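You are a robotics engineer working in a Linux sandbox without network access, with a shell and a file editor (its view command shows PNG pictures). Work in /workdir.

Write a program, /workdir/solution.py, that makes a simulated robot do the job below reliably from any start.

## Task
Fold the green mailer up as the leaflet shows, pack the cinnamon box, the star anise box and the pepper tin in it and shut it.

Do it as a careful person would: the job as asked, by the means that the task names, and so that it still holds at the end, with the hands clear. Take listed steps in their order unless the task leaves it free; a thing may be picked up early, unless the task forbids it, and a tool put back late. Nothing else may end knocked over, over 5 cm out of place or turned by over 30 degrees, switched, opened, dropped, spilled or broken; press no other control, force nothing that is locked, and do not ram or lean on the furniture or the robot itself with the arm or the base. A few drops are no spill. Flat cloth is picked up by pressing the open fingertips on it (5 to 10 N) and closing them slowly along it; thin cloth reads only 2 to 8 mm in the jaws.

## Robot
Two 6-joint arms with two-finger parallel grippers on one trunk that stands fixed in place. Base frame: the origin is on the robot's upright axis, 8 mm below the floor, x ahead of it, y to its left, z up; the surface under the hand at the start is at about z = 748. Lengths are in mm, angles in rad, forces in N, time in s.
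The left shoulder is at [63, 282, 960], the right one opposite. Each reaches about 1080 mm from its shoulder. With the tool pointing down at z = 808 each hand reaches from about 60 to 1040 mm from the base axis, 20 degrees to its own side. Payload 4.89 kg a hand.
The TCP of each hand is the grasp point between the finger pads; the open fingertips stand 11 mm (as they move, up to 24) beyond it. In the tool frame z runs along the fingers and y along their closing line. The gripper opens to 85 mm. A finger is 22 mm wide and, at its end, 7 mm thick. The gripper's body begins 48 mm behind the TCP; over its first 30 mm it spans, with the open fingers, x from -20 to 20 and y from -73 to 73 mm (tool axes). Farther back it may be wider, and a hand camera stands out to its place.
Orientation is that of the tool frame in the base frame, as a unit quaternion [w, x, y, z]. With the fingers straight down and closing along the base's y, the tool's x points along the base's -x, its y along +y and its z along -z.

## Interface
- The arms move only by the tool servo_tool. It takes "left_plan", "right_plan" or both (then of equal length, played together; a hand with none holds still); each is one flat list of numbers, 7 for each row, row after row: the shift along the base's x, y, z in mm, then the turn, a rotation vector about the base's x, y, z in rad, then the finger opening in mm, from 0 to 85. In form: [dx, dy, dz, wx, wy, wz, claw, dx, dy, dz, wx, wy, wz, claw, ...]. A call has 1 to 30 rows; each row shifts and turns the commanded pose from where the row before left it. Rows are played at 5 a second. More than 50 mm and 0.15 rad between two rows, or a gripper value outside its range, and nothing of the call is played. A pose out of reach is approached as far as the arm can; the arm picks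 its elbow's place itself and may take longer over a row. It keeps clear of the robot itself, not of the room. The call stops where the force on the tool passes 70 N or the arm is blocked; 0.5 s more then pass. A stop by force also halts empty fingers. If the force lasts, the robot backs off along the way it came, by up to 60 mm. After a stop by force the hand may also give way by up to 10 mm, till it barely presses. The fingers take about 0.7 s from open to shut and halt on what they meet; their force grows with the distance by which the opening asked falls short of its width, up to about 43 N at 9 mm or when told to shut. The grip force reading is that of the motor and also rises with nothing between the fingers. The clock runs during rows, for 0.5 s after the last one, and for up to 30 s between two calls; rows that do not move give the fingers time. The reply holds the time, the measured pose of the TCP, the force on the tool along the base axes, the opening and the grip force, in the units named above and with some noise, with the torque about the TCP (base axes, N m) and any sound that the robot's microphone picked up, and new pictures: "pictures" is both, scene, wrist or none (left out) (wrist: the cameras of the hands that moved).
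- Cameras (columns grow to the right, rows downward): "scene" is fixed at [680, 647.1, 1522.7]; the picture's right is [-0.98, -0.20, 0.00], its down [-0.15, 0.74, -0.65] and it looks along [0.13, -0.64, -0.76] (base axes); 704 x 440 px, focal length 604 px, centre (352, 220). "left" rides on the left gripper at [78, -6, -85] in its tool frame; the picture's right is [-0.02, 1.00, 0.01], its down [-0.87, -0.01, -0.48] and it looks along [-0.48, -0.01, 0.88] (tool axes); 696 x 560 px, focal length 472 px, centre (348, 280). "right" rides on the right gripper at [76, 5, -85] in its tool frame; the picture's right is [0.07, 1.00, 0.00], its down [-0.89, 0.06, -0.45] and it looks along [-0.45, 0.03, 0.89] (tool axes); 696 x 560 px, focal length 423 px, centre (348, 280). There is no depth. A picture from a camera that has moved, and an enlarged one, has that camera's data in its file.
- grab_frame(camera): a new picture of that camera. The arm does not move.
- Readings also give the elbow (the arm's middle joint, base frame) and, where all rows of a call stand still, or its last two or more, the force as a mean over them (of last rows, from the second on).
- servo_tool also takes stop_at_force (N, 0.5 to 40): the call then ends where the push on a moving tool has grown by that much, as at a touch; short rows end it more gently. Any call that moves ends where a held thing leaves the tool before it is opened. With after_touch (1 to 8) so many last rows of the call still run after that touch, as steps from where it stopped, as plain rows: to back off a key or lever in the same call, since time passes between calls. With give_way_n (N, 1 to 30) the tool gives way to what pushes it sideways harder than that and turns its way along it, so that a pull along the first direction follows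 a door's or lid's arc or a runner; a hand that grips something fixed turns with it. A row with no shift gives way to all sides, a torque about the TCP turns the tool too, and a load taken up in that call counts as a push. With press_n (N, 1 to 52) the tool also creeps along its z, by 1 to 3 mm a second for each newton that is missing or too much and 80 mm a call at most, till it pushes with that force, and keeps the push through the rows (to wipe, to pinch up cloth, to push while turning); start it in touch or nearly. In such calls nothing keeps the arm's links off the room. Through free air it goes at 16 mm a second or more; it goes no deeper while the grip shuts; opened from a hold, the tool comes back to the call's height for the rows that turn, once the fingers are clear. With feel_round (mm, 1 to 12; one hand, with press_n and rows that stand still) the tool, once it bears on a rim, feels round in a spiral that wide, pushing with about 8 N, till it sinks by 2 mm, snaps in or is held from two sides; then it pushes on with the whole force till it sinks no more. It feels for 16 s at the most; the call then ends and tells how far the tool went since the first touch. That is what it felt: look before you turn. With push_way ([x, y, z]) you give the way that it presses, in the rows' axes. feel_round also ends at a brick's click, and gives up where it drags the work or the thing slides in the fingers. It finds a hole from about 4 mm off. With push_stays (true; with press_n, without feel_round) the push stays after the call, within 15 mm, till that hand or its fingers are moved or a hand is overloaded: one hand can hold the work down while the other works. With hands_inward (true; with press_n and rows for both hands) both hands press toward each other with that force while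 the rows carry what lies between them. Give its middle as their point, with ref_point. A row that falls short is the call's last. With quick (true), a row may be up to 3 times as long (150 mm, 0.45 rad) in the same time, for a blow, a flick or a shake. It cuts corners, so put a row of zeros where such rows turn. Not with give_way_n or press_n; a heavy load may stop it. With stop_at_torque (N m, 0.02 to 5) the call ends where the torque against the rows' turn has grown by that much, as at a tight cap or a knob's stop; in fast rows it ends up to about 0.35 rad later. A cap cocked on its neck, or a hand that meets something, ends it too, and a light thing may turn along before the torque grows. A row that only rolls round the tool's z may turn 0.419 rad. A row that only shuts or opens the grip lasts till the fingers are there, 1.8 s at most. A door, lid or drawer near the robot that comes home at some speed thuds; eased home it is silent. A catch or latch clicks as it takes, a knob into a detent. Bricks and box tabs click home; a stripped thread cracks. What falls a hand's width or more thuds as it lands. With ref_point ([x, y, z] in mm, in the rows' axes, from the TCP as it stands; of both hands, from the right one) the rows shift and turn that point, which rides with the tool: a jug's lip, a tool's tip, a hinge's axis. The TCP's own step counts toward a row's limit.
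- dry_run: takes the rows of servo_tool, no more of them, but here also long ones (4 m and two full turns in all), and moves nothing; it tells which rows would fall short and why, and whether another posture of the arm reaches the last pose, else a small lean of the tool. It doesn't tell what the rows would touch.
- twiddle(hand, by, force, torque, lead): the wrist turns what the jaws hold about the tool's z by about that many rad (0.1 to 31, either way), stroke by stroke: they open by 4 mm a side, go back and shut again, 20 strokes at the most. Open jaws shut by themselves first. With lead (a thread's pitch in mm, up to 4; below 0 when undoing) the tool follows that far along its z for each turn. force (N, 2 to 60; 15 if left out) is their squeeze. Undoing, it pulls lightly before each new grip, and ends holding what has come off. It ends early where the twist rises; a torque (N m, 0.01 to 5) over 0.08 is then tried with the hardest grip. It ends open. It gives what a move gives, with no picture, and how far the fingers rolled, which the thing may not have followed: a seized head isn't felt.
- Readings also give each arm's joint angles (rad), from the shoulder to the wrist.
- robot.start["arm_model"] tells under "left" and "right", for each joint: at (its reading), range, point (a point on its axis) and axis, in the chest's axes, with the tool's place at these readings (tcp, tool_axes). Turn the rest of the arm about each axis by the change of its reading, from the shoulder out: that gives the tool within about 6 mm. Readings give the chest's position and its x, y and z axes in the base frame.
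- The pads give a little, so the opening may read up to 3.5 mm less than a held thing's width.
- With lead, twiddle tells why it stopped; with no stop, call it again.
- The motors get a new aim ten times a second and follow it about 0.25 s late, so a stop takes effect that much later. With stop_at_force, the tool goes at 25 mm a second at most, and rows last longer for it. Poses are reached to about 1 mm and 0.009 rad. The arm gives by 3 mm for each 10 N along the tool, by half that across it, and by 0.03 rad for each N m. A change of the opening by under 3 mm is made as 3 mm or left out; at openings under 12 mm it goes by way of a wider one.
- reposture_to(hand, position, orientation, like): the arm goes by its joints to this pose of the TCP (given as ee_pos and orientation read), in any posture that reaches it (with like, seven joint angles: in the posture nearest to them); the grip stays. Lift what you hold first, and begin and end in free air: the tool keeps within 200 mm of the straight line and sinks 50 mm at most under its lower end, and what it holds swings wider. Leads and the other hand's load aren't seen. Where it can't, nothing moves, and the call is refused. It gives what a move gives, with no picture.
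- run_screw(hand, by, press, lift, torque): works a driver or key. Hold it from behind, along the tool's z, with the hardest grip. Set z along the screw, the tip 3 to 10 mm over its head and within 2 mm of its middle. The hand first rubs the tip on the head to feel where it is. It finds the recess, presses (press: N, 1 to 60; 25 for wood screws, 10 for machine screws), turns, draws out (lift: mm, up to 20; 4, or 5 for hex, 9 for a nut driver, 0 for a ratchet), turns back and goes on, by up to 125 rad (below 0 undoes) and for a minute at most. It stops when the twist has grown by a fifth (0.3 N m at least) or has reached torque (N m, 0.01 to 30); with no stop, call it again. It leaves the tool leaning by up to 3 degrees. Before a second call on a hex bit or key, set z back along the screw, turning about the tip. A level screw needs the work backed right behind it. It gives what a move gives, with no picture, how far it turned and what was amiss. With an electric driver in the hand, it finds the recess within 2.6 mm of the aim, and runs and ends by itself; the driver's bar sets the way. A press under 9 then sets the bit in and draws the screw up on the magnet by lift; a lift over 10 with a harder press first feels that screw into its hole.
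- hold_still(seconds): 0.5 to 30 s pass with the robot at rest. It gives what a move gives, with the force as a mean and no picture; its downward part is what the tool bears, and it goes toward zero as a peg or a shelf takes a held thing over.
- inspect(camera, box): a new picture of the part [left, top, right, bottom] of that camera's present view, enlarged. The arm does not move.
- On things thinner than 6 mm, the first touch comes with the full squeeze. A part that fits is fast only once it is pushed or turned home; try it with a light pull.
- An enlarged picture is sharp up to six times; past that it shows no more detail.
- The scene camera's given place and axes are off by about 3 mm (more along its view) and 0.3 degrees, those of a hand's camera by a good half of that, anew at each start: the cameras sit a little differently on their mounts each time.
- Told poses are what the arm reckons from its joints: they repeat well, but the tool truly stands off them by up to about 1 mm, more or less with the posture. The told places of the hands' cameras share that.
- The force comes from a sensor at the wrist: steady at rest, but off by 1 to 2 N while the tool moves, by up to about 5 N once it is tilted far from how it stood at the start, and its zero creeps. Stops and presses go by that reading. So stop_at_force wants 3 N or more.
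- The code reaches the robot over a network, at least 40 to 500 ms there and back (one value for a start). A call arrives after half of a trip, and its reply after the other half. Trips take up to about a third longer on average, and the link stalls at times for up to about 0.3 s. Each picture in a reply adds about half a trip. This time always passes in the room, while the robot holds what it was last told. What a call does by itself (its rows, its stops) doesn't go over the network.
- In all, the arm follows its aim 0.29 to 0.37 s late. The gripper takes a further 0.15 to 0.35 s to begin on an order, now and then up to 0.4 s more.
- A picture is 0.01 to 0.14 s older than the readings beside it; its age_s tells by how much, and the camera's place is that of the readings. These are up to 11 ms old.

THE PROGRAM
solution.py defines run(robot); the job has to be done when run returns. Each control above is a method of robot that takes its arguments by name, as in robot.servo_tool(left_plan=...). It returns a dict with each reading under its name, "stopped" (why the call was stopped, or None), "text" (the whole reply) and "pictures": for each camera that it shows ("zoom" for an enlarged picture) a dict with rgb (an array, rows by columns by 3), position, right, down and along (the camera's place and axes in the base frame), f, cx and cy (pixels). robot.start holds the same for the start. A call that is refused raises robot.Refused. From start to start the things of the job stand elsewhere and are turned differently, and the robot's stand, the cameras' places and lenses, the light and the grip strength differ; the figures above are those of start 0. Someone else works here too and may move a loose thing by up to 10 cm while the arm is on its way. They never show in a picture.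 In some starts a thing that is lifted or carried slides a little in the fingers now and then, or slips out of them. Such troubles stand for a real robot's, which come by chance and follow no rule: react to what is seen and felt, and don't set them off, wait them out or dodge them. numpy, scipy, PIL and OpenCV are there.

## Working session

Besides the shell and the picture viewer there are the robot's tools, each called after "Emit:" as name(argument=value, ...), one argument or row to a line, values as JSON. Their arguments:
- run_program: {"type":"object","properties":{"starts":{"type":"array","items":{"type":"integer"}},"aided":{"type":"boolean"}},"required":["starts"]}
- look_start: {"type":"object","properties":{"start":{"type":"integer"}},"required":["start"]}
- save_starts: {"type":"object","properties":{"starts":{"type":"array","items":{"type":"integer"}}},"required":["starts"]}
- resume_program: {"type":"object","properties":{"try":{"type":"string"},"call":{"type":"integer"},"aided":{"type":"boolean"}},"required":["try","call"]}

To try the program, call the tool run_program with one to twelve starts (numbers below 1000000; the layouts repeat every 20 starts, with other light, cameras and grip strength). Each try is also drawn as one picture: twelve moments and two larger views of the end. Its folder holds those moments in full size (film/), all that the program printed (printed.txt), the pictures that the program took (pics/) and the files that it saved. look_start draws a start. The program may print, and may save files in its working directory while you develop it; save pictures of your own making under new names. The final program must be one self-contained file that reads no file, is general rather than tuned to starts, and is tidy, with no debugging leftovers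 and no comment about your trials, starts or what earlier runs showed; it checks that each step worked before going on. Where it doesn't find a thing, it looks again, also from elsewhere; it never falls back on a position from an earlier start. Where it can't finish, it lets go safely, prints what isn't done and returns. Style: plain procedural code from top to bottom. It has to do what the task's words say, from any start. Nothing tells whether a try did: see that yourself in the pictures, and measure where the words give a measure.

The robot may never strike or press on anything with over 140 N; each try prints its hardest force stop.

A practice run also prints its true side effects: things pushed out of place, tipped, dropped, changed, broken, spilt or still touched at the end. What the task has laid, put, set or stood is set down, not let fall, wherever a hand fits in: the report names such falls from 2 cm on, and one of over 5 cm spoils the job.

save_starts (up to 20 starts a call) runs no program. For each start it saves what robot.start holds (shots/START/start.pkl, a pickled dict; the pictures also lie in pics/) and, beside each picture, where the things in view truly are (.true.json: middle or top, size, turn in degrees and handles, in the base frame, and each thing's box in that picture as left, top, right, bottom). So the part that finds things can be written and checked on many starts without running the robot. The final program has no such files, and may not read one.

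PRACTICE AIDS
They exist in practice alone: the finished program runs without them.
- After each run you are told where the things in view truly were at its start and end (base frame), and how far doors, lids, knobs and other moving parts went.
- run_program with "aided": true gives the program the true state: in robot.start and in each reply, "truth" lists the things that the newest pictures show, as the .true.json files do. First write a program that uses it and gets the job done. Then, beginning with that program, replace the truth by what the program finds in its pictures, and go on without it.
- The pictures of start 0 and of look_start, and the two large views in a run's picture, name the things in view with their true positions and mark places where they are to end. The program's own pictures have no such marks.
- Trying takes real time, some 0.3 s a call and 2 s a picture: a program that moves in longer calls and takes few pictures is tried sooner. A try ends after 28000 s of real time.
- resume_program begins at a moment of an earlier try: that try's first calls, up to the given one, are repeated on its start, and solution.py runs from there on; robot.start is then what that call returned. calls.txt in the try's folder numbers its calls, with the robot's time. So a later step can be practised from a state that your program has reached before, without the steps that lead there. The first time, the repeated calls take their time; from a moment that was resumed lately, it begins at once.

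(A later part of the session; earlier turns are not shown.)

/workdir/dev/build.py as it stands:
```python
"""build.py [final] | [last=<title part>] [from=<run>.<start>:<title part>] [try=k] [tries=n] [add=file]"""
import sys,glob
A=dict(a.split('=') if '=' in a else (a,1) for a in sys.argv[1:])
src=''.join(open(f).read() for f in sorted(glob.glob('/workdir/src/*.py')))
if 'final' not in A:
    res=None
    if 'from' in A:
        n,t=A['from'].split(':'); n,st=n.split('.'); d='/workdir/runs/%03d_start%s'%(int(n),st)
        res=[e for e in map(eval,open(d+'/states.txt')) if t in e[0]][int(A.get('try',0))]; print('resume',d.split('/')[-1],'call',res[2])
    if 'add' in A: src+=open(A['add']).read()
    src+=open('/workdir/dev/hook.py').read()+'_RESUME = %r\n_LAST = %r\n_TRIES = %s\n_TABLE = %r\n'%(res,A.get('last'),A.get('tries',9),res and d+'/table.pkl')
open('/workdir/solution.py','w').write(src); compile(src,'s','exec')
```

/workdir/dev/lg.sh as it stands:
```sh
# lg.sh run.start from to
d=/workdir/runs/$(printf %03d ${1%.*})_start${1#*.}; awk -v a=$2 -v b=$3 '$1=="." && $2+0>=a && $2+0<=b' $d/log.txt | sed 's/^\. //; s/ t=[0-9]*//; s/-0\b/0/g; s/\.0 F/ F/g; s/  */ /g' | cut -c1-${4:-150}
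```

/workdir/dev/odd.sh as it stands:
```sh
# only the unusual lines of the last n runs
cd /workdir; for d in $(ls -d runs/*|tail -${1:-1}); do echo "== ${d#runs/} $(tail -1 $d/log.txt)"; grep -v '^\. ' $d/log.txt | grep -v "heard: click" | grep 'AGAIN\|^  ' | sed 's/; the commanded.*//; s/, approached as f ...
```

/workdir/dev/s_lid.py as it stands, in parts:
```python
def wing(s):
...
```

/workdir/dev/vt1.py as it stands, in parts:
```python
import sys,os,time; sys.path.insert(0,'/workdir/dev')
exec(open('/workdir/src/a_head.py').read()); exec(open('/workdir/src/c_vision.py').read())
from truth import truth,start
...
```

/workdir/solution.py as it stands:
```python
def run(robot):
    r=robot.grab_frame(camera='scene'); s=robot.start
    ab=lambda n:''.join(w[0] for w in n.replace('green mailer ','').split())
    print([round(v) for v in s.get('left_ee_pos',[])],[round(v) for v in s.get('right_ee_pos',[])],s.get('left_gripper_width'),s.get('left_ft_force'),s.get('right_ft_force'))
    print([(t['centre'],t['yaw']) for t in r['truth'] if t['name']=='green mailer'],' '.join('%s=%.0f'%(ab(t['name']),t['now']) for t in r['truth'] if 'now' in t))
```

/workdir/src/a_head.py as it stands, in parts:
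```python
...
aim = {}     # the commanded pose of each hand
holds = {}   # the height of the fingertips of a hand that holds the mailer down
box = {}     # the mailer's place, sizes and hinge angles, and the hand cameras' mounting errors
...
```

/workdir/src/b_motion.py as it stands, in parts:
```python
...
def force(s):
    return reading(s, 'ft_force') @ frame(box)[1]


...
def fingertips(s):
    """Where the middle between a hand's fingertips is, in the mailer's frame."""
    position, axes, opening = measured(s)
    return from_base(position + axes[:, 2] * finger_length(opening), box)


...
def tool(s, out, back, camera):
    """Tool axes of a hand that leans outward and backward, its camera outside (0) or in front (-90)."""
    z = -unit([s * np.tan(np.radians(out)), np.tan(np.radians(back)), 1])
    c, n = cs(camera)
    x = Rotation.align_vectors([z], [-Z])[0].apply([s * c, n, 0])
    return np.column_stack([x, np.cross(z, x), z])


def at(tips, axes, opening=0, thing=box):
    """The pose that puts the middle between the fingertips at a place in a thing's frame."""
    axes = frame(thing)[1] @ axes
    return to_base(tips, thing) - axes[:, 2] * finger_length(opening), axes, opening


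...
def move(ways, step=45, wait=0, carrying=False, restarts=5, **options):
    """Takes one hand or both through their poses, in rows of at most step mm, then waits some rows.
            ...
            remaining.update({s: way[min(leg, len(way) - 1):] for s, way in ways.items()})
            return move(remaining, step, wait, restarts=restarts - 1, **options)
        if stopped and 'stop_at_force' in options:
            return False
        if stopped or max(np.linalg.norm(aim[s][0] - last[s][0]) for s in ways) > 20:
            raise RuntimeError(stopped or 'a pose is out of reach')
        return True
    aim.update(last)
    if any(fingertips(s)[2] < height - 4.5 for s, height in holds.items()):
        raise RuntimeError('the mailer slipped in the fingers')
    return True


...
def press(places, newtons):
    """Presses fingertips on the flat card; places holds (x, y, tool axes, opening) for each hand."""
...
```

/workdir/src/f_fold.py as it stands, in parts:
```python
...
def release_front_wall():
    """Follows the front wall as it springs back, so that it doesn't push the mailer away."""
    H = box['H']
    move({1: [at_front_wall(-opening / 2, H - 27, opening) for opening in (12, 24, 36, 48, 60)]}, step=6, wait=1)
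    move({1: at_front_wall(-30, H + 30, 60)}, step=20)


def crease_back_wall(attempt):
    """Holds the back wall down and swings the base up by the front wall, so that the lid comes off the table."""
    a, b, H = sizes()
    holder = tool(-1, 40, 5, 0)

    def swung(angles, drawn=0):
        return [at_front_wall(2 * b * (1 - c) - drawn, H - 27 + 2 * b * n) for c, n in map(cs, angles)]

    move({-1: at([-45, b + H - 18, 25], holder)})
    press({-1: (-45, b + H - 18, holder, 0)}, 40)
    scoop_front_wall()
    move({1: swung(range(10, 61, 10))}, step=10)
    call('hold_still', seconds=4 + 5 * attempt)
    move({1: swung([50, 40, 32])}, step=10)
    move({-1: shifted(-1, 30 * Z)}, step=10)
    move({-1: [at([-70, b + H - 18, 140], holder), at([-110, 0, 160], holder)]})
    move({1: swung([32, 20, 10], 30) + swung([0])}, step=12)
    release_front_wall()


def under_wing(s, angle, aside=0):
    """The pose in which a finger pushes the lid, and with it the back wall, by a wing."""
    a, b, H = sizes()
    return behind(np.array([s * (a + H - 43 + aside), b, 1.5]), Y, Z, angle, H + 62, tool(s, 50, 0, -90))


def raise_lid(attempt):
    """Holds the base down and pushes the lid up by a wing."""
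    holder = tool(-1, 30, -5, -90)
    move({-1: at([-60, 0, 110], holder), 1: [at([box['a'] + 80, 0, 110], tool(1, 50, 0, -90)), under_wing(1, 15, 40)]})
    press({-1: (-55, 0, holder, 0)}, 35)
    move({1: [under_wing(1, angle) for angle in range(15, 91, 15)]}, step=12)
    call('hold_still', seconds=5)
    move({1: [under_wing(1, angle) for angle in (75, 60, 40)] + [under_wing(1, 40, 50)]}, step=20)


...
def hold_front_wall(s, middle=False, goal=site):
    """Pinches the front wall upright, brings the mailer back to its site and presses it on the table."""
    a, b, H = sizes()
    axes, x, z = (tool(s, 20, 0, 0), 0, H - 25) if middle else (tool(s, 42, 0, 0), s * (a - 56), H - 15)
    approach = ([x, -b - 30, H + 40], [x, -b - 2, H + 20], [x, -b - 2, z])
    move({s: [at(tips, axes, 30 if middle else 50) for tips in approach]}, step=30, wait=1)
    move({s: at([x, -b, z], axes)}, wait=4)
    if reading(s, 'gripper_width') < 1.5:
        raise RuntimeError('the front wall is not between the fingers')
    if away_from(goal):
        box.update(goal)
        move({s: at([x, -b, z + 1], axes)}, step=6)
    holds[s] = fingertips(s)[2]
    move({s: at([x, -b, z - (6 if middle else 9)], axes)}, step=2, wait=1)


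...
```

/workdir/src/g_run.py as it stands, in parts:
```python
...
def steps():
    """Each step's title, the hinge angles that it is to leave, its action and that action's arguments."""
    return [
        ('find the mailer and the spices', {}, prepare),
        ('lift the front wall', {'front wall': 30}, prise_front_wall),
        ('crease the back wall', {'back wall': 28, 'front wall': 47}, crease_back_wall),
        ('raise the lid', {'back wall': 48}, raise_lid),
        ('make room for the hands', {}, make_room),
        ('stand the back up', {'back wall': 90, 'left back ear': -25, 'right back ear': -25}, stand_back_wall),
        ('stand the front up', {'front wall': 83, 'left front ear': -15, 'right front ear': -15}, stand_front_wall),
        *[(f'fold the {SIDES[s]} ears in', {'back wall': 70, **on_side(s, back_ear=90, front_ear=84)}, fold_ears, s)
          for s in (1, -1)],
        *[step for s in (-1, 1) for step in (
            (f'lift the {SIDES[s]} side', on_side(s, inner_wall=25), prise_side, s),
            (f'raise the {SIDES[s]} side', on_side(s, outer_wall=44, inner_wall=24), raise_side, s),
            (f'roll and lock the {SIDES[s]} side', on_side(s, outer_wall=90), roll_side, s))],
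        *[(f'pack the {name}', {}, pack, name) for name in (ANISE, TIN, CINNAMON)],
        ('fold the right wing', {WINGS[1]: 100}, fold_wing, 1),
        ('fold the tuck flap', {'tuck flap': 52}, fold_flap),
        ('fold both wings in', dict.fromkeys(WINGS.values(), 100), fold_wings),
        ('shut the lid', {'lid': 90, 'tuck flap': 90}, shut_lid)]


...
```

```bash
cd /workdir && cat dev/rep.py && python3 - <<'E'
import re
def sub(f,a,b):
    s=open(f).read(); assert s.count(a)==1,(f,a,s.count(a)); open(f,'w').write(s.replace(a,b))
sub('src/a_head.py',"holds = {}   # the height of the fingertips of a hand that holds the mailer down",
    "holds = {}   # for a hand that holds the mailer down, its fingertips' height and its force before it pressed")
sub('src/b_motion.py',"    if any(fingertips(s)[2] < height - 4.5 for s, height in holds.items()):",
    "    if any(fingertips(s)[2] < height - 4.5 and force(s)[2] < unloaded + 3 for s, (height, unloaded) in holds.items()):")
sub('src/f_fold.py',"    holds[s] = fingertips(s)[2]\n","    holds[s] = fingertips(s)[2], force(s)[2]\n")
sub('src/f_fold.py',"""    move({1: swung([32, 20, 10], 30) + swung([0])}, step=12)
    release_front_wall()
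""","""    move({1: swung([32, 20, 10], 30) + swung([0])}, step=12)
""")
sub('src/f_fold.py','''    """Holds the base down and pushes the lid up by a wing."""
    holder = tool(-1, 30, -5, -90)
    move({-1: at([-60, 0, 110], holder), 1: [at([box['a'] + 80, 0, 110], tool(1, 50, 0, -90)), under_wing(1, 15, 40)]})
    press({-1: (-55, 0, holder, 0)}, 35)
''','''    """Pushes the lid up by a wing. While the lid is low it would tip the base up, so that is held all the time."""
    holder, flat = tool(-1, 30, -5, -90), box['back wall'] < 14
    if flat:
        crease_back_wall(attempt)
    move({-1: at([-60, 0, 110], holder)})
    press({-1: (-55, 0, holder, 0)}, 35)
    if flat:
        release_front_wall()
    move({1: [at([box['a'] + 80, 0, 110], tool(1, 50, 0, -90)), under_wing(1, 15, 40)]})
''')
sub('src/g_run.py',"""        ('crease the back wall', {'back wall': 28, 'front wall': 47}, crease_back_wall),
        ('raise the lid', {'back wall': 48}, raise_lid),
""","""        ('raise the lid', {'back wall': 48, 'front wall': 47}, raise_lid),
""")
E
python3 dev/build.py; cat src/e_spices.py
```

```text
import glob
def rep(old,new,n=1):
    hits=[f for f in glob.glob('/workdir/src/*.py')+['/workdir/dev/hook.py'] if old in open(f).read()]
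    assert len(hits)==1 or (n==0 and hits),(len(hits),old)
    for f in hits:
        s=open(f).read(); assert n==0 or s.count(old)==n,(s.count(old),old); open(f,'w').write(s.replace(old,new))
def redef(name,new):
    import re
    for f in glob.glob('/workdir/src/*.py'):
        s=open(f).read(); m=re.search(r'^def %s\(.*?(?=^\S|\Z)'%name,s,re.S|re.M)
        if m: open(f,'w').write(s[:m.start()]+(new.strip('\n')+'\n\n\n' if new else '')+s[m.end():]); return
    assert 0,name
# ---------------------------------------------------------------- handling the spices

def hand_for(place):
    return 1 if place[1] < box['y'] else -1


def go_over(s, pose):
    """Takes an empty hand to a pose by a way that lies above the open lid."""
    top = box['z'] + 2 * box['H'] + 2 * box['b'] + 45
    move({s: [(np.maximum(p[0], [-np.inf, -np.inf, top]), p[1], p[2]) for p in (aim[s], pose)] + [pose]}, wait=2)


def stand_by(s):
    """Takes a hand out of the other's way."""
    pose = viewing(s, np.array([np.clip(box['x'], 480, 650), box['y'] - s * 320, box['z']]), 420, back=10)
    if np.linalg.norm(pose[0] - aim[s][0]) > 30:
        go_over(s, pose)


def place_of(name):
    return frame(spices[name])[0]


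def inside(name):
    return all(abs(from_base(place_of(name), box)[:2]) < [box['a'], box['b']])


def look_for(name, place, distance):
    s = hand_for(place)
    stand_by(-s)
    go_over(s, viewing(s, place, distance))
    return find_spice(name, snapshots([s]))


def seek(name):
    """Looks for a spice where it was last, then all over the table; tells whether it was found."""
    places = [place_of(name)] if name in spices else []
    places += [[np.clip(box['x'] + x, 400, 800), y, box['z']] for y in (-380, -150, 380, 150) for x in (0, 200)]
    return any(look_for(name, np.clip(place, [330, -450, 0], [860, 450, np.inf]), 430) for place in places)


def locate(name):
    """Takes a close look at a spice, wherever it has got to; gives the side of the hand above it.
    One that went into the mailer and is seen nowhere else may lie askew there."""
    for _ in range(4):
        place = place_of(name)
        by_the_lid = abs(from_base(place, box)[0]) < box['a'] + 120
        if look_for(name, place, 350 if by_the_lid else 280):
            if np.linalg.norm(place_of(name) - place) < 40:
                return hand_for(place)
        elif not seek(name):
            break
    if not inside(name):
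        raise RuntimeError(f'the {name} was not found')
    return hand_for(place_of(name))


def packing_grip(name):
    """Where, in a spice's frame, the fingertips go, and how the tool leans to keep clear of the lid."""
    if name == CINNAMON:
        return np.array([15 - spices[name]['length'] / 2, 0, 8]), rot(Z, -90) @ tool(1, 0, -5, -90)
    return 9 * Z, rot(Z, -90) @ tool(1, 0, -22, -90)


def grip_strain(name, tips, axes):
    return strain(hand_for(place_of(name)), at(tips, axes, 60, spices[name]))


def easy_grip(name):
    """A grip in the middle that leans no more than the arm's reach asks."""
    leans = sorted(range(-30, 31, 5), key=lambda lean: abs(lean + 5))
    return min([(9 * Z, rot(Z, -90) @ tool(1, 0, lean, -90)) for lean in leans],
               key=lambda grip: grip_strain(name, *grip))


def holding(s, name):
    opening = reading(s, 'gripper_width')
    return opening > aim[s][2] + 1.2 and abs(opening - spices[name]['width']) < 6


def pick(s, name, tips, lean):
    """Picks a spice up from the table, unless it is moved meanwhile; tells whether the hand holds it."""
    spice = spices[name]
    position, axes, width = at(tips, lean, spice['width'], spice)
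    move({s: [(position + z * Z, axes, width + 26) for z in (110, 40)]}, wait=2)
    if find_spice(name, snapshots([s])) and np.linalg.norm(place_of(name) - frame(spice)[0]) > 6:
        return False
    spices[name] = spice
    if move({s: (position, axes, width + 26)}, step=5, stop_at_force=6):
        move({s: opened(s, width - 4)}, wait=4)
        if holding(s, name) and carry(s, name, shifted(s, 36 * Z), step=12):
            spice['width'] = measured(s)[2]
            return True
    move({s: opened(s, width + 26)}, wait=2)
    return False


def carry(s, name, way, step=30):
    """Carries a spice; where it slips out, notes the place and gives False."""
    kept = move({s: way}, step=step, wait=2, carrying=True) and holding(s, name)
    if not kept:
        spices[name]['x'], spices[name]['y'], _ = measured(s)[0]
    return kept


def clearance(points):
    """How far points lie outside the way of the blank to its site and the room that folding needs."""
    a, b, H = sizes()
    x, y, _ = from_base(points, site).T
    beside = np.maximum(abs(x) - (a + 2 * H + 90), y - 125 - outward())
    swept = np.vstack([face for place in course(wrap(site['yaw'] - box['yaw'])) for face in mailer_faces(place)])
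    hull = cv2.convexHull(np.float32(np.vstack([swept] + mailer_faces(box))[:, :2]))
    outside = [-cv2.pointPolygonTest(hull, (float(p[0]), float(p[1])), True) - 15 for p in points]
    return np.min([beside, abs(x) - (a + H + 90), outside], 0)


def outward():
    """How far a mailer that lies too near the robot is pushed away once its lid is up."""
    return np.clip(460 - site['x'], 0, 85)


def free_place(name):
    """The handiest bare place on the table that is out of the way."""
    here, length, width = place_of(name), spices[name]['length'], spices[name]['width']
    places = np.array([[site['x'] + x, site['y'] - hand_for(here) * y, box['z']]
                       for x in range(-80, 281, 20) for y in range(260, 441, 15)])
    cost = np.linalg.norm(places - here, axis=1) / 20 + np.maximum(abs(places[:, 1]) - 370, 0) / 3
    corners = [(x * (length / 2 + 6), y * (width / 2 + 16), 0) for x in (1, -1) for y in (1, -1)]
    cost += 3 * np.max([np.maximum(-clearance(places + corner), 0) for corner in corners], 0)
    cost += np.maximum(45 - table_margin(places), 0) + 3 * np.maximum(abs(places[:, 0] - 655) - 195, 0)
    for other in spices.keys() - {name}:
        cost += 3 * np.maximum(105 - np.linalg.norm(places - place_of(other), axis=1), 0)
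    patches = places[:, None] + [(x, y, 0) for x in range(-60, 61, 3) for y in range(-45, 46, 3)]
    foreign = np.linalg.norm(patches - here, axis=2) > length / 2 + 25
    roughness = []
    for picture in table['pictures']:
        image = cv2.GaussianBlur(np.log(picture['rgb'].astype(np.float32) + 6), (0, 0), 1)
        edges = np.float32(cv2.morphologyEx(image, cv2.MORPH_GRADIENT, np.ones((5, 5))).max(2) > 0.12)
        busy = sample(np.maximum(edges, picture['hidden']), project(picture, patches), 1.0)
        roughness.append((busy * foreign).mean(1))
    return places[np.argmin(cost + np.minimum(600 * np.min(roughness, 0), 60))]


def put_aside(name):
    """Moves a spice to a free place if it lies in the way or cannot be gripped for packing."""
    for _ in range(8):
        spice = spices[name]
        if not grip_strain(name, *packing_grip(name)) and clearance(np.vstack(spice['faces'](spice))).min() > 0:
            return
        s = locate(name)
        x, y, _ = free_place(name)
        goal, (tips, axes) = {**spices[name], 'x': x, 'y': y, 'yaw': 0}, easy_grip(name)
        if pick(s, name, tips, axes) and carry(s, name, [at(tips + z * Z, axes, aim[s][2], goal) for z in (36, 15)]):
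            move({s: shifted(s, -18 * Z)}, step=2, stop_at_force=4)
            move({s: opened(s, goal['width'] + 26)}, wait=2)
            spices[name] = goal
        locate(name)
        if np.linalg.norm(place_of(name) - frame(goal)[0]) < 10:
            return
    raise RuntimeError(f'the {name} could not be put aside')


def berth(name):
    """Where in the mailer a spice is to lie: anise and pepper at the back of the two ends, clear of
    the lid's wings, and the cinnamon between them."""
    a, b, H = sizes()
    anise, tin, cinnamon = (spices[other]['width'] for other in (ANISE, TIN, CINNAMON))
    spare = 2 * a - anise - tin - cinnamon - 43
    right, left = a - 19.5 - 0.3 * spare - anise, 14 + 0.35 * spare + tin - a
    if name == CINNAMON:
        return np.array([(left + right) / 2, 4, 3])
    if name == TIN:
        return np.array([left - tin / 2, b - 7 - tin / 2, 3])
    return np.array([right + anise / 2, b - 7 - spices[name]['length'] / 2, 3])


def lay_in(s, name):
    """Picks a spice up and lays it in its berth. Near an end of the mailer the hand leans away from the wall."""
    a, b, H = sizes()
    tips, axes = packing_grip(name)
    if not pick(s, name, tips, axes):
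        return
    end, width, opening = {ANISE: 1, TIN: -1, CINNAMON: 0}[name], spices[name]['width'], aim[s][2]
    tips, axes, tilt, half = rot(Z, 90) @ tips, rot(Z, 90) @ axes, rot(Y, -end * 22), end * width / 2 * X

    def above(x, y, z):
        return at(berth(name) - half + tilt @ (tips + half) + [end * (3.5 - x), y, z], tilt @ axes, opening)

    x, y, _ = fingertips(s)
    x = s * max(s * x, a + 170)
    way = [at(place, axes, opening) for place in ([x, max(y, 25), 45], [x, 25, 45], [s * (a + 110), -15, H + 35])]
    way += [above(15, -20 if end else -8, H + 30), above(15, 0, H + 10)]
    if carry(s, name, way) and carry(s, name, above(0, 0, 22), step=10):
        move({s: above(0, 0, -2)}, step=2, stop_at_force=4)
        move({s: opened(s, width + 3)}, wait=2)
        move({s: opened(s, width + 9)}, wait=2)
        move({s: shifted(s, -70 * (tilt @ axes)[:, 2])}, step=8)
        spices[name]['x'], spices[name]['y'], _ = to_base(berth(name), box)
    else:
        look()


def nudge(s, name):
    """Brings a spice in the mailer nearer to its berth: a carton is pushed, the tin is drawn by its top."""
    a, b, H = sizes()

    def finger(place, z):
        x, y = np.clip(place[:2], [24 - a, 16 - b], [a - 24, b - 28])
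        axes = tool(1, -x / 4, -(y + 30) / 3.5, -90)
        return at([x, y, z + extent(axes, -Z)], axes)

    start, goal = from_base(place_of(name), box), berth(name)
    if name != TIN:
        way = np.sign(goal - start) * X if abs(goal[0] - start[0]) > 5 else Y
        rear = ((start - from_base(np.vstack(carton_faces(spices[name])), box)) @ way).max() + 12
        start, goal = start - (rear + 3) * way, start + ((goal - start) @ way - rear) * way
    go_over(s, finger(start * X - 10 * Y, H + 50))
    move({s: finger(start, H + 10)}, step=20, wait=2)
    move({s: finger(start, 7)}, step=4, stop_at_force=3)
    z = fingertips(s)[2] - extent(aim[s][1], -Z) + (-2 if name == TIN else 2)
    move({s: [finger(start, z), finger(goal, z)]}, step=3, stop_at_force=12)
    move({s: [shifted(s, 25 * Z), finger(goal * X - 10 * Y, H + 50)]}, step=15)


def draw_away(s, distance):
    """Draws the mailer away from one side, where a spice lies too near to it for the hand."""
    look()
    hold_front_wall(-s, goal={**site, 'y': box['y'] + s * distance})
    let_go(-s)
    look()


def pack(attempt, name):
    """Gets a spice into its berth, clear of the wings and the flap, wherever it falls or is moved on the way."""
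    nudges = 0
    for _ in range(10):
        s = locate(name)
        place = from_base(place_of(name), box)
        if inside(name):
            front = from_base(np.vstack(spices[name]['faces'](spices[name])), box)[:, 1].min()
            if abs(place - berth(name))[0] < 6 and front > 12 - box['b'] or nudges == 3:
                return
            nudge(s, name)
            nudges += 1
        elif abs(place[0]) < box['a'] + 68:
            draw_away(s, box['a'] + 83 - abs(place[0]))
        elif grip_strain(name, *packing_grip(name)):
            put_aside(name)
        else:
            lay_in(s, name)
    raise RuntimeError(f'the {name} kept getting away')
```

Emit:
run_program(
  starts=[254,256],
  aided=true,
)

```text
start 254: the program ran to its end; ended at 1159 s after 452 calls; force stops 0; side effects: none; picture: runs/083_start254/film.png
truly, at the start (base frame, mm): green mailer middle [662.0, 26.0, 732.0], turned -88.0 degrees; cinnamon box middle [748.0, -293.0, 740.0], turned 147.0 degrees; green mailer inside top [667.0, 26.0, 733.0], turned -88.0 degrees; star anise box middle [857.0, 236.0, 739.0], turned -5.0 degrees; pepper tin middle [625.0, 286.0, 739.0], turned 14.0 degrees; green mailer right inner wall middle [668.0, -168.0, 732.0], turned to -0.0 degrees (shut 90.0, open 0.0); green mailer right wall top middle [667.0, -134.0, 732.0], turned to -0.0 degrees (shut 90.0, open 0.0); green mailer right outer wall middle [666.0, -100.0, 732.0], turned to -0.0 degrees (shut 90.0, open 0.0); green mailer right front ear middle [582.0, -92.0, 732.0], turned to -0.0 degrees (shut 90.0, open 0.0); green mailer right back ear middle [749.0, -87.0, 732.0], turned to 0.0 degrees (shut 90.0, open 0.0); green mailer right lid wing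 middle [834.0, -76.0, 732.0], turned to 0.0 degrees (shut 90.0, open 0.0); green mailer left inner wall middle [656.0, 220.0, 732.0], turned to -0.0 degrees (shut 90.0, open 0.0); green mailer left front ear middle [575.0, 139.0, 732.0], turned to -0.0 degrees (shut 90.0, open 0.0); green mailer left wall top middle [657.0, 187.0, 732.0], turned to -0.0 degrees (shut 90.0, open 0.0); green mailer front wall middle [578.0, 24.0, 732.0], turned to 0.0 degrees (shut 90.0, open 0.0); green mailer back wall middle [747.0, 29.0, 732.0], turned to -0.0 degrees (shut 90.0, open 0.0)
truly, at the end (base frame, mm): green mailer right wall top middle [659.0, -76.0, 793.0], turned to 92.3 degrees (shut 90.0, open 0.0); green mailer left wall top middle [664.0, 108.0, 793.0], turned to 92.8 degrees (shut 90.0, open 0.0); green mailer left front ear middle [634.0, 109.0, 761.0], turned to 89.5 degrees (shut 90.0, open 0.0); green mailer right lid wing middle [661.0, -67.0, 769.0], turned to 92.9 degrees (shut 90.0, open 0.0); green mailer right outer wall middle [659.0, -80.0, 763.0], turned to 89.6 degrees (shut 90.0, open 0.0); green mailer left lid wing middle [665.0, 99.0, 769.0], turned to 92.9 degrees (shut 90.0, open 0.0); green mailer left outer wall middle [665.0, 112.0, 763.0], turned to 89.6 degrees (shut 90.0, open 0.0); green mailer right inner wall middle [660.0, -72.0, 763.0], turned to 87.0 degrees (shut 90.0, open 0.0); green mailer left inner wall middle [664.0, 105.0, 763.0], turned to 86.5 degrees (shut 90.0, open 0.0); green mailer lid middle [662.0, 16.0, 792.0], turned to 90.8 degrees (shut 90.0, open 0.0); green mailer front wall middle [607.0, 18.0, 762.0], turned to 89.4 degrees (shut 90.0, open 0.0); green mailer tuck flap middle [610.0, 18.0, 763.0],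 turned to 88.8 degrees (shut 90.0, open 0.0); green mailer back wall middle [716.0, 15.0, 763.0], turned to 90.9 degrees (shut 90.0, open 0.0)
truly, parts that move: green mailer right inner wall turns from 90 (shut) to 0 (open) degrees: -0 at the start, -0 to 109.5 on the way, 87 at the end; green mailer right wall top turns from 90 (shut) to 0 (open) degrees: -0 at the start, -0 to 98.3 on the way, 92.3 at the end; green mailer right outer wall turns from 90 (shut) to 0 (open) degrees: -0 at the start, -0 to 90.6 on the way, 89.6 at the end; green mailer right front ear turns from 90 (shut) to 0 (open) degrees: -0 at the start, -14.4 to 172 on the way, 89.5 at the end; green mailer right back ear turns from 90 (shut) to 0 (open) degrees: 0 at the start, -44.1 to 172 on the way, 89.5 at the end; green mailer right lid wing turns from 90 (shut) to 0 (open) degrees: 0 at the start, -0.4 to 172 on the way, 92.9 at the end; green mailer left inner wall turns from 90 (shut) to 0 (open) degrees: -0 at the start, -0 to 99.3 on the way, 86.5 at the end; green mailer left front ear turns from 90 (shut) to 0 (open) degrees: -0 at the start, -14.4 to 172 on the way, 89.5 at the end

start 256: the program ran to its end; ended at 1132 s after 457 calls; force stops 0; side effects: none; picture: runs/083_start256/film.png
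truly, at the start (base frame, mm): green mailer middle [417.0, -52.0, 741.0], turned -52.0 degrees; cinnamon box middle [390.0, 239.0, 749.0], turned -177.0 degrees; green mailer inside top [420.0, -49.0, 742.0], turned -52.0 degrees; star anise box middle [317.0, -290.0, 749.0], turned 76.0 degrees; pepper tin middle [527.0, 253.0, 748.0], turned 102.0 degrees; green mailer right inner wall middle [532.0, -200.0, 741.0], turned to -0.0 degrees (shut 90.0, open 0.0); green mailer right wall top middle [511.0, -173.0, 741.0], turned to -0.0 degrees (shut 90.0, open 0.0); green mailer right outer wall middle [489.0, -145.0, 741.0], turned to -0.0 degrees (shut 90.0, open 0.0); green mailer right front ear middle [414.0, -190.0, 741.0], turned to -0.0 degrees (shut 90.0, open 0.0); green mailer right back ear middle [551.0, -83.0, 741.0], turned to 0.0 degrees (shut 90.0, open 0.0); green mailer right lid wing middle [616.0, -21.0, 741.0], turned to 0.0 degrees (shut 90.0, open 0.0); green mailer front wall middle [347.0, -107.0, 741.0], turned to 0.0 degrees (shut 90.0, open 0.0); green mailer back wall middle [487.0, 3.0, 741.0], turned to -0.0 degrees (shut 90.0, open 0.0); green mailer left lid wing middle [495.0, 134.0, 741.0], turned to 0.0 degrees (shut 90.0, open 0.0); green mailer tuck flap middle [621.0, 108.0, 741.0], turned to -0.0 degrees (shut 90.0, open 0.0); mailer leaflet middle [776.0, 30.0, 872.0], turned -91.0 degrees
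truly, at the end (base frame, mm): green mailer right wall top middle [449.0, -97.0, 804.0], turned to 92.8 degrees (shut 90.0, open 0.0); green mailer left wall top middle [449.0, 68.0, 804.0], turned to 92.9 degrees (shut 90.0, open 0.0); green mailer right lid wing middle [450.0, -88.0, 779.0], turned to 93.1 degrees (shut 90.0, open 0.0); green mailer right outer wall middle [449.0, -101.0, 773.0], turned to 89.6 degrees (shut 90.0, open 0.0); green mailer left lid wing middle [450.0, 59.0, 779.0], turned to 92.8 degrees (shut 90.0, open 0.0); green mailer right inner wall middle [449.0, -94.0, 773.0], turned to 86.5 degrees (shut 90.0, open 0.0); green mailer left outer wall middle [449.0, 71.0, 773.0], turned to 89.6 degrees (shut 90.0, open 0.0); green mailer left inner wall middle [449.0, 64.0, 773.0], turned to 86.5 degrees (shut 90.0, open 0.0); green mailer lid middle [450.0, -15.0, 803.0], turned to 90.9 degrees (shut 90.0, open 0.0); green mailer tuck flap middle [395.0, -15.0, 773.0], turned to 88.7 degrees (shut 90.0, open 0.0); green mailer front wall middle [392.0, -15.0, 773.0], turned to 89.5 degrees (shut 90.0, open 0.0); green mailer back wall middle [506.0, -15.0, 773.0], turned to 90.9 degrees (shut 90.0, open 0.0); mailer leaflet middle [776.0, 30.0, 872.0], turned -91.0 degrees
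truly, parts that move: green mailer right inner wall turns from 90 (shut) to 0 (open) degrees: -0 at the start, -0.1 to 98.7 on the way, 86.5 at the end; green mailer right wall top turns from 90 (shut) to 0 (open) degrees: -0 at the start, -0.1 to 98 on the way, 92.8 at the end; green mailer right outer wall turns from 90 (shut) to 0 (open) degrees: -0 at the start, -0 to 90.7 on the way, 89.6 at the end; green mailer right front ear turns from 90 (shut) to 0 (open) degrees: -0 at the start, -18.9 to 172 on the way, 89.5 at the end; green mailer right back ear turns from 90 (shut) to 0 (open) degrees: 0 at the start, -48.7 to 172 on the way, 89.5 at the end; green mailer right lid wing turns from 90 (shut) to 0 (open) degrees: 0 at the start, 0 to 172 on the way, 93.1 at the end; green mailer front wall turns from 90 (shut) to 0 (open) degrees: 0 at the start, 0 to 144.7 on the way, 89.5 at the end; green mailer back wall turns from 90 (shut) to 0 (open) degrees: -0 at the start, -0 to 153.3 on the way, 90.9 at the end
```

```bash
cd /workdir; sh dev/odd.sh 2; for s in 254 256; do sh dev/lg.sh 83.$s 60 140 | grep -A12 'crease_back_wall:16'; echo; done; sh dev/lg.sh 83.256 190 460 | grep -v '^[0-9]* \(look\|go_over\|pick\|lay_in\)' | grep -B1 'let_go:3' | cut -c1-110 | grep -v '^--'
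```

```text
== 083_start254 end t=1157
prise_front_wall AGAIN @76 fw=27 |
== 083_start256 end t=1131
  ! 39 put_aside stopped in row 7 (left hand): the held thing left the tool
  ! 49 put_aside stopped in row 9 (left hand): the held thing left the tool
108 crease_back_wall:16 R[36 -55 34] w2.8 F[-1 0 2] bw=26 fw=88 box 1 -1 1 tilt 1
109 raise_lid:5 L[-60 0 108] w0 F[0 -1 1] box 2 -1 1 tilt 1
110 press:2 L[-55 -1 11] w0 F[0 -1 1] box 2 -1 1 tilt 1
111 press:7 L[-55 -1 5] w0 F[0 -4 14] box 2 -1 1
112 press:7 L[-55 -1 5] w0 F[-1 -8 30] box 2 0 1
113 press:7 L[-55 -1 4] w0 F[0 -9 35] box 2 0 0
114 release_front_wall:3 R[36 -85 33] w60.5 F[-1 0 1] L[-55 0 5] w0 F[-1 -9 35] fw=51 box 2 0 0
115 release_front_wall:4 R[36 -86 91] w60.5 F[-1 1 0] L[-55 0 5] w0 F[0 -9 34] box 2 0 0
116 raise_lid:9 R[155 177 16] w0 F[-1 1 2] L[-55 0 5] w0 F[0 -9 35] box 2 0 0
117 raise_lid:10 R[115 66 123] w0 F[-1 3 2] L[-56 0 4] w0 F[-2 -7 34] bw=87 l=6 rlw=9 box 1 2 2
118 raise_lid:11 L[-55 1 4] w0 F[-2 -6 34] box 1 2 1
119 raise_lid:12 R[165 159 67] w0 F[-2 1 2] L[-55 1 4] w0 F[-2 -6 34] bw=44 l=1 rlw=1 box 1 2 1
120 look:2 R[164 158 85] w0 F[-1 2 2] L[-55 -1 71] w0 F[0 -1 0] box 1 1 2

107 crease_back_wall:16 R[36 -57 36] w2.9 F[-1 0 2] bw=25 fw=87 box 1 -1 1 tilt 3
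108 raise_lid:5 L[-60 0 110] w0 F[0 1 1] box 1 -1 1 tilt 3
109 press:2 L[-55 -1 13] w0 F[0 1 1] box 1 -1 1 tilt 3
110 press:7 L[-55 -1 6] w0 F[1 -1 14] fw=90 box 1 -1 1 tilt 1
111 press:7 R[36 -57 34] w3.3 F[0 3 -8] L[-55 -1 5] w0 F[0 -4 34] box 1 -1 1 tilt 1
112 release_front_wall:3 R[37 -88 36] w60.5 F[0 0 -1] L[-55 0 5] w0 F[0 -3 32] fw=51 box 1 0 1
113 release_front_wall:4 R[37 -88 94] w60.5 F[-1 0 -1] L[-55 0 5] w0 F[-1 -3 32] box 1 0 1
114 raise_lid:9 R[148 180 18] w0 F[1 1 0] L[-55 0 5] w0 F[0 -3 32] l=0 box 1 0 1
115 raise_lid:10 R[108 68 127] w0 F[1 2 -2] L[-55 0 5] w0 F[-1 -3 32] bw=86 l=6 rlw=8 box 1 1 1
116 raise_lid:11 L[-55 0 5] w0 F[-1 -3 31] box 1 1 1
117 raise_lid:12 R[158 162 70] w0 F[0 0 -1] L[-55 0 5] w0 F[-1 -3 32] bw=43 l=1 rlw=1 box 1 1 1
118 look:2 R[158 162 88] w0 F[0 1 -1] L[-56 0 77] w0 F[0 1 1] box 1 1 1
119 look:6 R[167 -59 269] w85 F[-1 1 0] L[-166 -57 268] w85 F[0 0 0] box 1 1 1

192 fold_ear:16 R[31 -57 44] w3.3 F[3 -1 11] L[-108 -26 91] w0 F[0 0 0] lfe=94 box 1 1 0
193 let_go:3 R[31 -57 48] w2.9 F[1 0 -1] box 1 0 0 tilt 2
210 prise:18 R[30 -57 43] w2.9 F[-2 -1 9] L[-222 -24 56] w0 F[1 0 0] liw=19 low=0 lwt=0 box 1 1 0
211 let_go:3 R[30 -58 48] w2.9 F[0 0 0] box 2 0 0 tilt 2
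228 raise_side:17 R[30 -56 44] w2.9 F[-3 1 14] L[-170 1 132] w29.9 F[0 0 1] box 0 2 -1
229 let_go:3 R[30 -57 48] w2.9 F[1 0 0] box 0 0 0 tilt 1
257 roll_side:47 R[30 -57 44] w3.3 F[-2 0 15] L[-82 -1 78] w0 F[1 0 0] box 0 0 0
258 let_go:3 R[30 -57 46] w2.9 F[0 1 0] box 0 0 0 tilt 1
274 prise:18 R[222 -25 56] w0 F[-2 0 -1] L[-29 -56 43] w3.3 F[3 1 12] riw=18 row=0 rwt=0 box -1 1 0
275 let_go:3 L[-30 -57 47] w2.9 F[0 2 2] box -2 0 0
292 raise_side:17 R[169 0 132] w29.9 F[0 1 0] L[-28 -56 44] w2.9 F[3 3 14] box 0 1 0 tilt 1
293 let_go:3 L[-29 -57 47] w2.9 F[0 1 2] box -1 -1 0
321 roll_side:47 R[82 0 78] w0 F[0 -1 1] L[-29 -56 44] w3.3 F[4 0 16] box -2 1 0
322 let_go:3 L[-30 -57 47] w2.9 F[1 1 2] box -3 0 0
396 fold_wing:20 R[155 52 117] w59.2 F[1 0 -1] L[0 -57 41] w2.9 F[-2 -1 14] bw=91 rlw=93 box -1 0 0
397 let_go:3 L[0 -57 43] w2.9 F[0 0 0] box -1 0 0 tilt 1
413 fold_flap:18 R[76 -14 211] w40 F[0 0 0] L[-30 -57 47] w3.3 F[1 3 14] box 0 0 0
414 let_go:3 L[-30 -57 49] w3.3 F[0 1 2] box -1 -1 0 tilt 1
427 fold_wing:20 R[-1 -56 38] w3.3 F[1 -1 11] L[-155 51 121] w59.6 F[0 3 3] llw=93 box 0 1 0
428 let_go:3 R[-1 -56 40] w3.3 F[-1 1 -2] box 1 1 0 tilt 1
```

```bash
cd /workdir && python3 dev/build.py final && cp solution.py dev/final_v4.py && awk 'length>120' solution.py | wc -l && python3 -m pyflakes solution.py 2>/dev/null
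```

```text
0
```

Emit:
run_program(
  starts=[260,261,262,263,264,265,266,267,268,269],
)

```text
start 260: the program ran to its end; ended at 987 s after 434 calls; force stops 0; side effects: none; picture: runs/084_start260/film.png
truly, at the start (base frame, mm): green mailer middle [637.0, 8.0, 749.0], turned -93.0 degrees; cinnamon box middle [925.0, 139.0, 757.0], turned 80.0 degrees; green mailer inside top [641.0, 8.0, 751.0], turned -93.0 degrees; star anise box middle [873.0, -231.0, 757.0], turned -9.0 degrees; pepper tin middle [761.0, 200.0, 757.0], turned -54.0 degrees; green mailer right inner wall middle [627.0, -171.0, 749.0], turned to 0.0 degrees (shut 90.0, open 0.0); green mailer left inner wall middle [646.0, 187.0, 749.0], turned to 0.0 degrees (shut 90.0, open 0.0); green mailer right wall top middle [629.0, -142.0, 749.0], turned to -0.0 degrees (shut 90.0, open 0.0); green mailer left wall top middle [644.0, 159.0, 749.0], turned to -0.0 degrees (shut 90.0, open 0.0); green mailer left outer wall middle [643.0, 129.0, 749.0], turned to -0.0 degrees (shut 90.0, open 0.0); green mailer right outer wall middle [630.0, -112.0, 749.0], turned to -0.0 degrees (shut 90.0, open 0.0); green mailer left front ear middle [565.0, 126.0, 749.0], turned to -0.0 degrees (shut 90.0, open 0.0); green mailer left back ear middle [720.0, 118.0, 749.0], turned to 0.0 degrees (shut 90.0, open 0.0); green mailer right front ear middle [553.0, -101.0, 749.0], turned to -0.0 degrees (shut 90.0, open 0.0); green mailer right back ear middle [708.0, -109.0, 749.0], turned to 0.0 degrees (shut 90.0, open 0.0); green mailer left lid wing middle [798.0, 102.0, 749.0], turned to 0.0 degrees (shut 90.0, open 0.0)
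truly, at the end (base frame, mm): green mailer right wall top middle [637.0, -89.0, 802.0], turned to 83.9 degrees (shut 90.0, open 0.0); green mailer left wall top middle [637.0, 93.0, 802.0], turned to 83.8 degrees (shut 90.0, open 0.0); green mailer right lid wing middle [638.0, -80.0, 781.0], turned to 92.9 degrees (shut 90.0, open 0.0); green mailer right outer wall middle [637.0, -93.0, 776.0], turned to 89.5 degrees (shut 90.0, open 0.0); green mailer right inner wall middle [637.0, -85.0, 777.0], turned to 95.3 degrees (shut 90.0, open 0.0); green mailer left lid wing middle [638.0, 83.0, 781.0], turned to 94.4 degrees (shut 90.0, open 0.0); green mailer left outer wall middle [637.0, 96.0, 776.0], turned to 89.5 degrees (shut 90.0, open 0.0); green mailer left inner wall middle [637.0, 89.0, 777.0], turned to 95.4 degrees (shut 90.0, open 0.0); green mailer lid middle [637.0, 2.0, 800.0], turned to 91.3 degrees (shut 90.0, open 0.0); green mailer front wall middle [584.0, 2.0, 775.0], turned to 89.2 degrees (shut 90.0, open 0.0); green mailer tuck flap middle [587.0, 2.0, 774.0], turned to 88.1 degrees (shut 90.0, open 0.0); green mailer back wall middle [689.0, 2.0, 776.0], turned to 91.2 degrees (shut 90.0, open 0.0)
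truly, parts that move: green mailer right inner wall turns from 90 (shut) to 0 (open) degrees: 0 at the start, 0 to 105.5 on the way, 95.3 at the end; green mailer left inner wall turns from 90 (shut) to 0 (open) degrees: 0 at the start, 0 to 108.4 on the way, 95.4 at the end; green mailer right wall top turns from 90 (shut) to 0 (open) degrees: -0 at the start, -0.1 to 94.9 on the way, 83.9 at the end; green mailer left wall top turns from 90 (shut) to 0 (open) degrees: -0 at the start, -0.4 to 98.3 on the way, 83.8 at the end; green mailer left outer wall turns from 90 (shut) to 0 (open) degrees: -0 at the start, -0.1 to 91.2 on the way, 89.5 at the end; green mailer right outer wall turns from 90 (shut) to 0 (open) degrees: -0 at the start, -0.1 to 91.2 on the way, 89.5 at the end; green mailer left front ear turns from 90 (shut) to 0 (open) degrees: -0 at the start, -9.3 to 172 on the way, 89.4 at the end; green mailer left back ear turns from 90 (shut) to 0 (open) degrees: 0 at the start, -36.7 to 172 on the way, 89.5 at the end

start 261: the program ran to its end; ended at 1057 s after 488 calls; force stops 0; side effects: none; picture: runs/084_start261/film.png
truly, at the start (base frame, mm): green mailer middle [675.0, -47.0, 737.0], turned 58.0 degrees; cinnamon box middle [544.0, 247.0, 743.0], turned -175.0 degrees; green mailer inside top [671.0, -44.0, 738.0], turned 58.0 degrees; star anise box middle [827.0, -248.0, 745.0], turned -85.0 degrees; pepper tin middle [691.0, 184.0, 744.0], turned 67.0 degrees; green mailer right lid wing middle [590.0, 127.0, 737.0], turned to 0.0 degrees (shut 90.0, open 0.0); green mailer tuck flap middle [470.0, 81.0, 737.0], turned to -0.0 degrees (shut 90.0, open 0.0); green mailer left inner wall middle [579.0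, -201.0, 737.0], turned to 0.0 degrees (shut 90.0, open 0.0); green mailer lid middle [536.0, 40.0, 737.0], turned to -0.0 degrees (shut 90.0, open 0.0); green mailer left wall top middle [594.0, -176.0, 737.0], turned to -0.0 degrees (shut 90.0, open 0.0); green mailer right back ear middle [667.0, 93.0, 737.0], turned to 0.0 degrees (shut 90.0, open 0.0); green mailer left outer wall middle [611.0, -150.0, 737.0], turned to -0.0 degrees (shut 90.0, open 0.0); green mailer left back ear middle [546.0, -100.0, 737.0], turned to 0.0 degrees (shut 90.0, open 0.0); green mailer back wall middle [605.0, -3.0, 737.0], turned to -0.0 degrees (shut 90.0, open 0.0); green mailer left front ear middle [683.0, -187.0, 737.0], turned to -0.0 degrees (shut 90.0, open 0.0); green mailer left lid wing middle [482.0, -46.0, 737.0], turned to 0.0 degrees (shut 90.0, open 0.0)
truly, at the end (base frame, mm): green mailer right wall top middle [524.0, -111.0, 792.0], turned to 88.2 degrees (shut 90.0, open 0.0); green mailer left wall top middle [526.0, 70.0, 792.0], turned to 88.4 degrees (shut 90.0, open 0.0); green mailer right lid wing middle [526.0, -102.0, 769.0], turned to 90.6 degrees (shut 90.0, open 0.0); green mailer right outer wall middle [524.0, -114.0, 764.0], turned to 89.5 degrees (shut 90.0, open 0.0); green mailer right inner wall middle [524.0, -107.0, 765.0], turned to 91.1 degrees (shut 90.0, open 0.0); green mailer left lid wing middle [527.0, 61.0, 769.0], turned to 92.8 degrees (shut 90.0, open 0.0); green mailer left outer wall middle [526.0, 74.0, 764.0], turned to 89.5 degrees (shut 90.0, open 0.0); green mailer left inner wall middle [525.0, 66.0, 765.0], turned to 90.9 degrees (shut 90.0, open 0.0); green mailer lid middle [526.0, -20.0, 789.0], turned to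 91.5 degrees (shut 90.0, open 0.0); green mailer front wall middle [469.0, -20.0, 764.0], turned to 89.5 degrees (shut 90.0, open 0.0); green mailer tuck flap middle [472.0, -20.0, 763.0], turned to 88.0 degrees (shut 90.0, open 0.0); green mailer back wall middle [580.0, -21.0, 764.0], turned to 91.0 degrees (shut 90.0, open 0.0)
truly, parts that move: green mailer right lid wing turns from 90 (shut) to 0 (open) degrees: 0 at the start, -1.4 to 172 on the way, 90.6 at the end; green mailer tuck flap turns from 90 (shut) to 0 (open) degrees: -0 at the start, -0 to 117 on the way, 88 at the end; green mailer left inner wall turns from 90 (shut) to 0 (open) degrees: 0 at the start, 0 to 99.9 on the way, 90.9 at the end; green mailer lid turns from 90 (shut) to 0 (open) degrees: -0 at the start, -25 to 91.5 on the way, 91.5 at the end; green mailer left wall top turns from 90 (shut) to 0 (open) degrees: -0 at the start, -0.5 to 98.3 on the way, 88.4 at the end; green mailer right back ear turns from 90 (shut) to 0 (open) degrees: 0 at the start, -38.3 to 172 on the way, 89.5 at the end; green mailer left outer wall turns from 90 (shut) to 0 (open) degrees: -0 at the start, -0.1 to 91.1 on the way, 89.5 at the end; green mailer left back ear turns from 90 (shut) to 0 (open) degrees: 0 at the start, -38.3 to 172 on the way, 89.5 at the end

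start 262: the program ran to its end; ended at 997 s after 441 calls; force stops 0; side effects: none; picture: runs/084_start262/film.png
truly, at the start (base frame, mm): green mailer middle [685.0, 19.0, 738.0], turned -55.0 degrees; cinnamon box middle [674.0, -313.0, 746.0], turned 80.0 degrees; green mailer inside top [688.0, 21.0, 739.0], turned -55.0 degrees; star anise box middle [550.0, 256.0, 746.0], turned 27.0 degrees; pepper tin middle [645.0, 316.0, 745.0], turned -60.0 degrees; green mailer right front ear middle [678.0, -122.0, 738.0], turned to -0.0 degrees (shut 90.0, open 0.0); green mailer left back ear middle [691.0, 159.0, 738.0], turned to 0.0 degrees (shut 90.0, open 0.0); green mailer left inner wall middle [577.0, 174.0, 738.0], turned to -0.0 degrees (shut 90.0, open 0.0); green mailer left wall top middle [596.0, 146.0, 738.0], turned to -0.0 degrees (shut 90.0, open 0.0); green mailer front wall middle [613.0, -31.0, 738.0], turned to 0.0 degrees (shut 90.0, open 0.0); green mailer left lid wing middle [769.0, 202.0, 738.0], turned to 0.0 degrees (shut 90.0, open 0.0); green mailer left outer wall middle [615.0, 118.0, 738.0], turned to -0.0 degrees (shut 90.0, open 0.0); green mailer right outer wall middle [754.0, -81.0, 738.0], turned to -0.0 degrees (shut 90.0, open 0.0); green mailer left front ear middle [550.0, 61.0, 738.0], turned to -0.0 degrees (shut 90.0, open 0.0); green mailer back wall middle [757.0, 69.0, 738.0], turned to -0.0 degrees (shut 90.0, open 0.0); green mailer right wall top middle [773.0, -109.0, 738.0], turned to -0.0 degrees (shut 90.0, open 0.0)
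truly, at the end (base frame, mm): green mailer left wall top middle [628.0, 107.0, 799.0], turned to 92.3 degrees (shut 90.0, open 0.0); green mailer right wall top middle [627.0, -68.0, 799.0], turned to 92.2 degrees (shut 90.0, open 0.0); green mailer left lid wing middle [629.0, 98.0, 775.0], turned to 90.6 degrees (shut 90.0, open 0.0); green mailer left outer wall middle [628.0, 110.0, 769.0], turned to 89.6 degrees (shut 90.0, open 0.0); green mailer right lid wing middle [628.0, -59.0, 775.0], turned to 92.4 degrees (shut 90.0, open 0.0); green mailer left inner wall middle [628.0, 103.0, 769.0], turned to 87.1 degrees (shut 90.0, open 0.0); green mailer right outer wall middle [627.0, -71.0, 769.0], turned to 89.6 degrees (shut 90.0, open 0.0); green mailer right inner wall middle [627.0, -64.0, 769.0], turned to 87.2 degrees (shut 90.0, open 0.0); green mailer lid middle [628.0, 19.0, 797.0], turned to 90.9 degrees (shut 90.0, open 0.0); green mailer front wall middle [570.0, 20.0, 768.0], turned to 89.2 degrees (shut 90.0, open 0.0); green mailer tuck flap middle [573.0, 19.0, 768.0], turned to 88.7 degrees (shut 90.0, open 0.0); green mailer back wall middle [684.0, 19.0, 769.0], turned to 91.1 degrees (shut 90.0, open 0.0)
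truly, parts that move: green mailer right front ear turns from 90 (shut) to 0 (open) degrees: -0 at the start, -13.7 to 172 on the way, 89.5 at the end; green mailer left back ear turns from 90 (shut) to 0 (open) degrees: 0 at the start, -45.1 to 172 on the way, 89.5 at the end; green mailer left inner wall turns from 90 (shut) to 0 (open) degrees: -0 at the start, -0 to 109.1 on the way, 87.1 at the end; green mailer left wall top turns from 90 (shut) to 0 (open) degrees: -0 at the start, -0.5 to 98.4 on the way, 92.3 at the end; green mailer front wall turns from 90 (shut) to 0 (open) degrees: 0 at the start, 0 to 143 on the way, 89.2 at the end; green mailer left lid wing turns from 90 (shut) to 0 (open) degrees: 0 at the start, 0 to 172 on the way, 90.6 at the end; green mailer left outer wall turns from 90 (shut) to 0 (open) degrees: -0 at the start, -0.1 to 90.8 on the way, 89.6 at the end; green mailer right outer wall turns from 90 (shut) to 0 (open) degrees: -0 at the start, -0.1 to 90.6 on the way, 89.6 at the end

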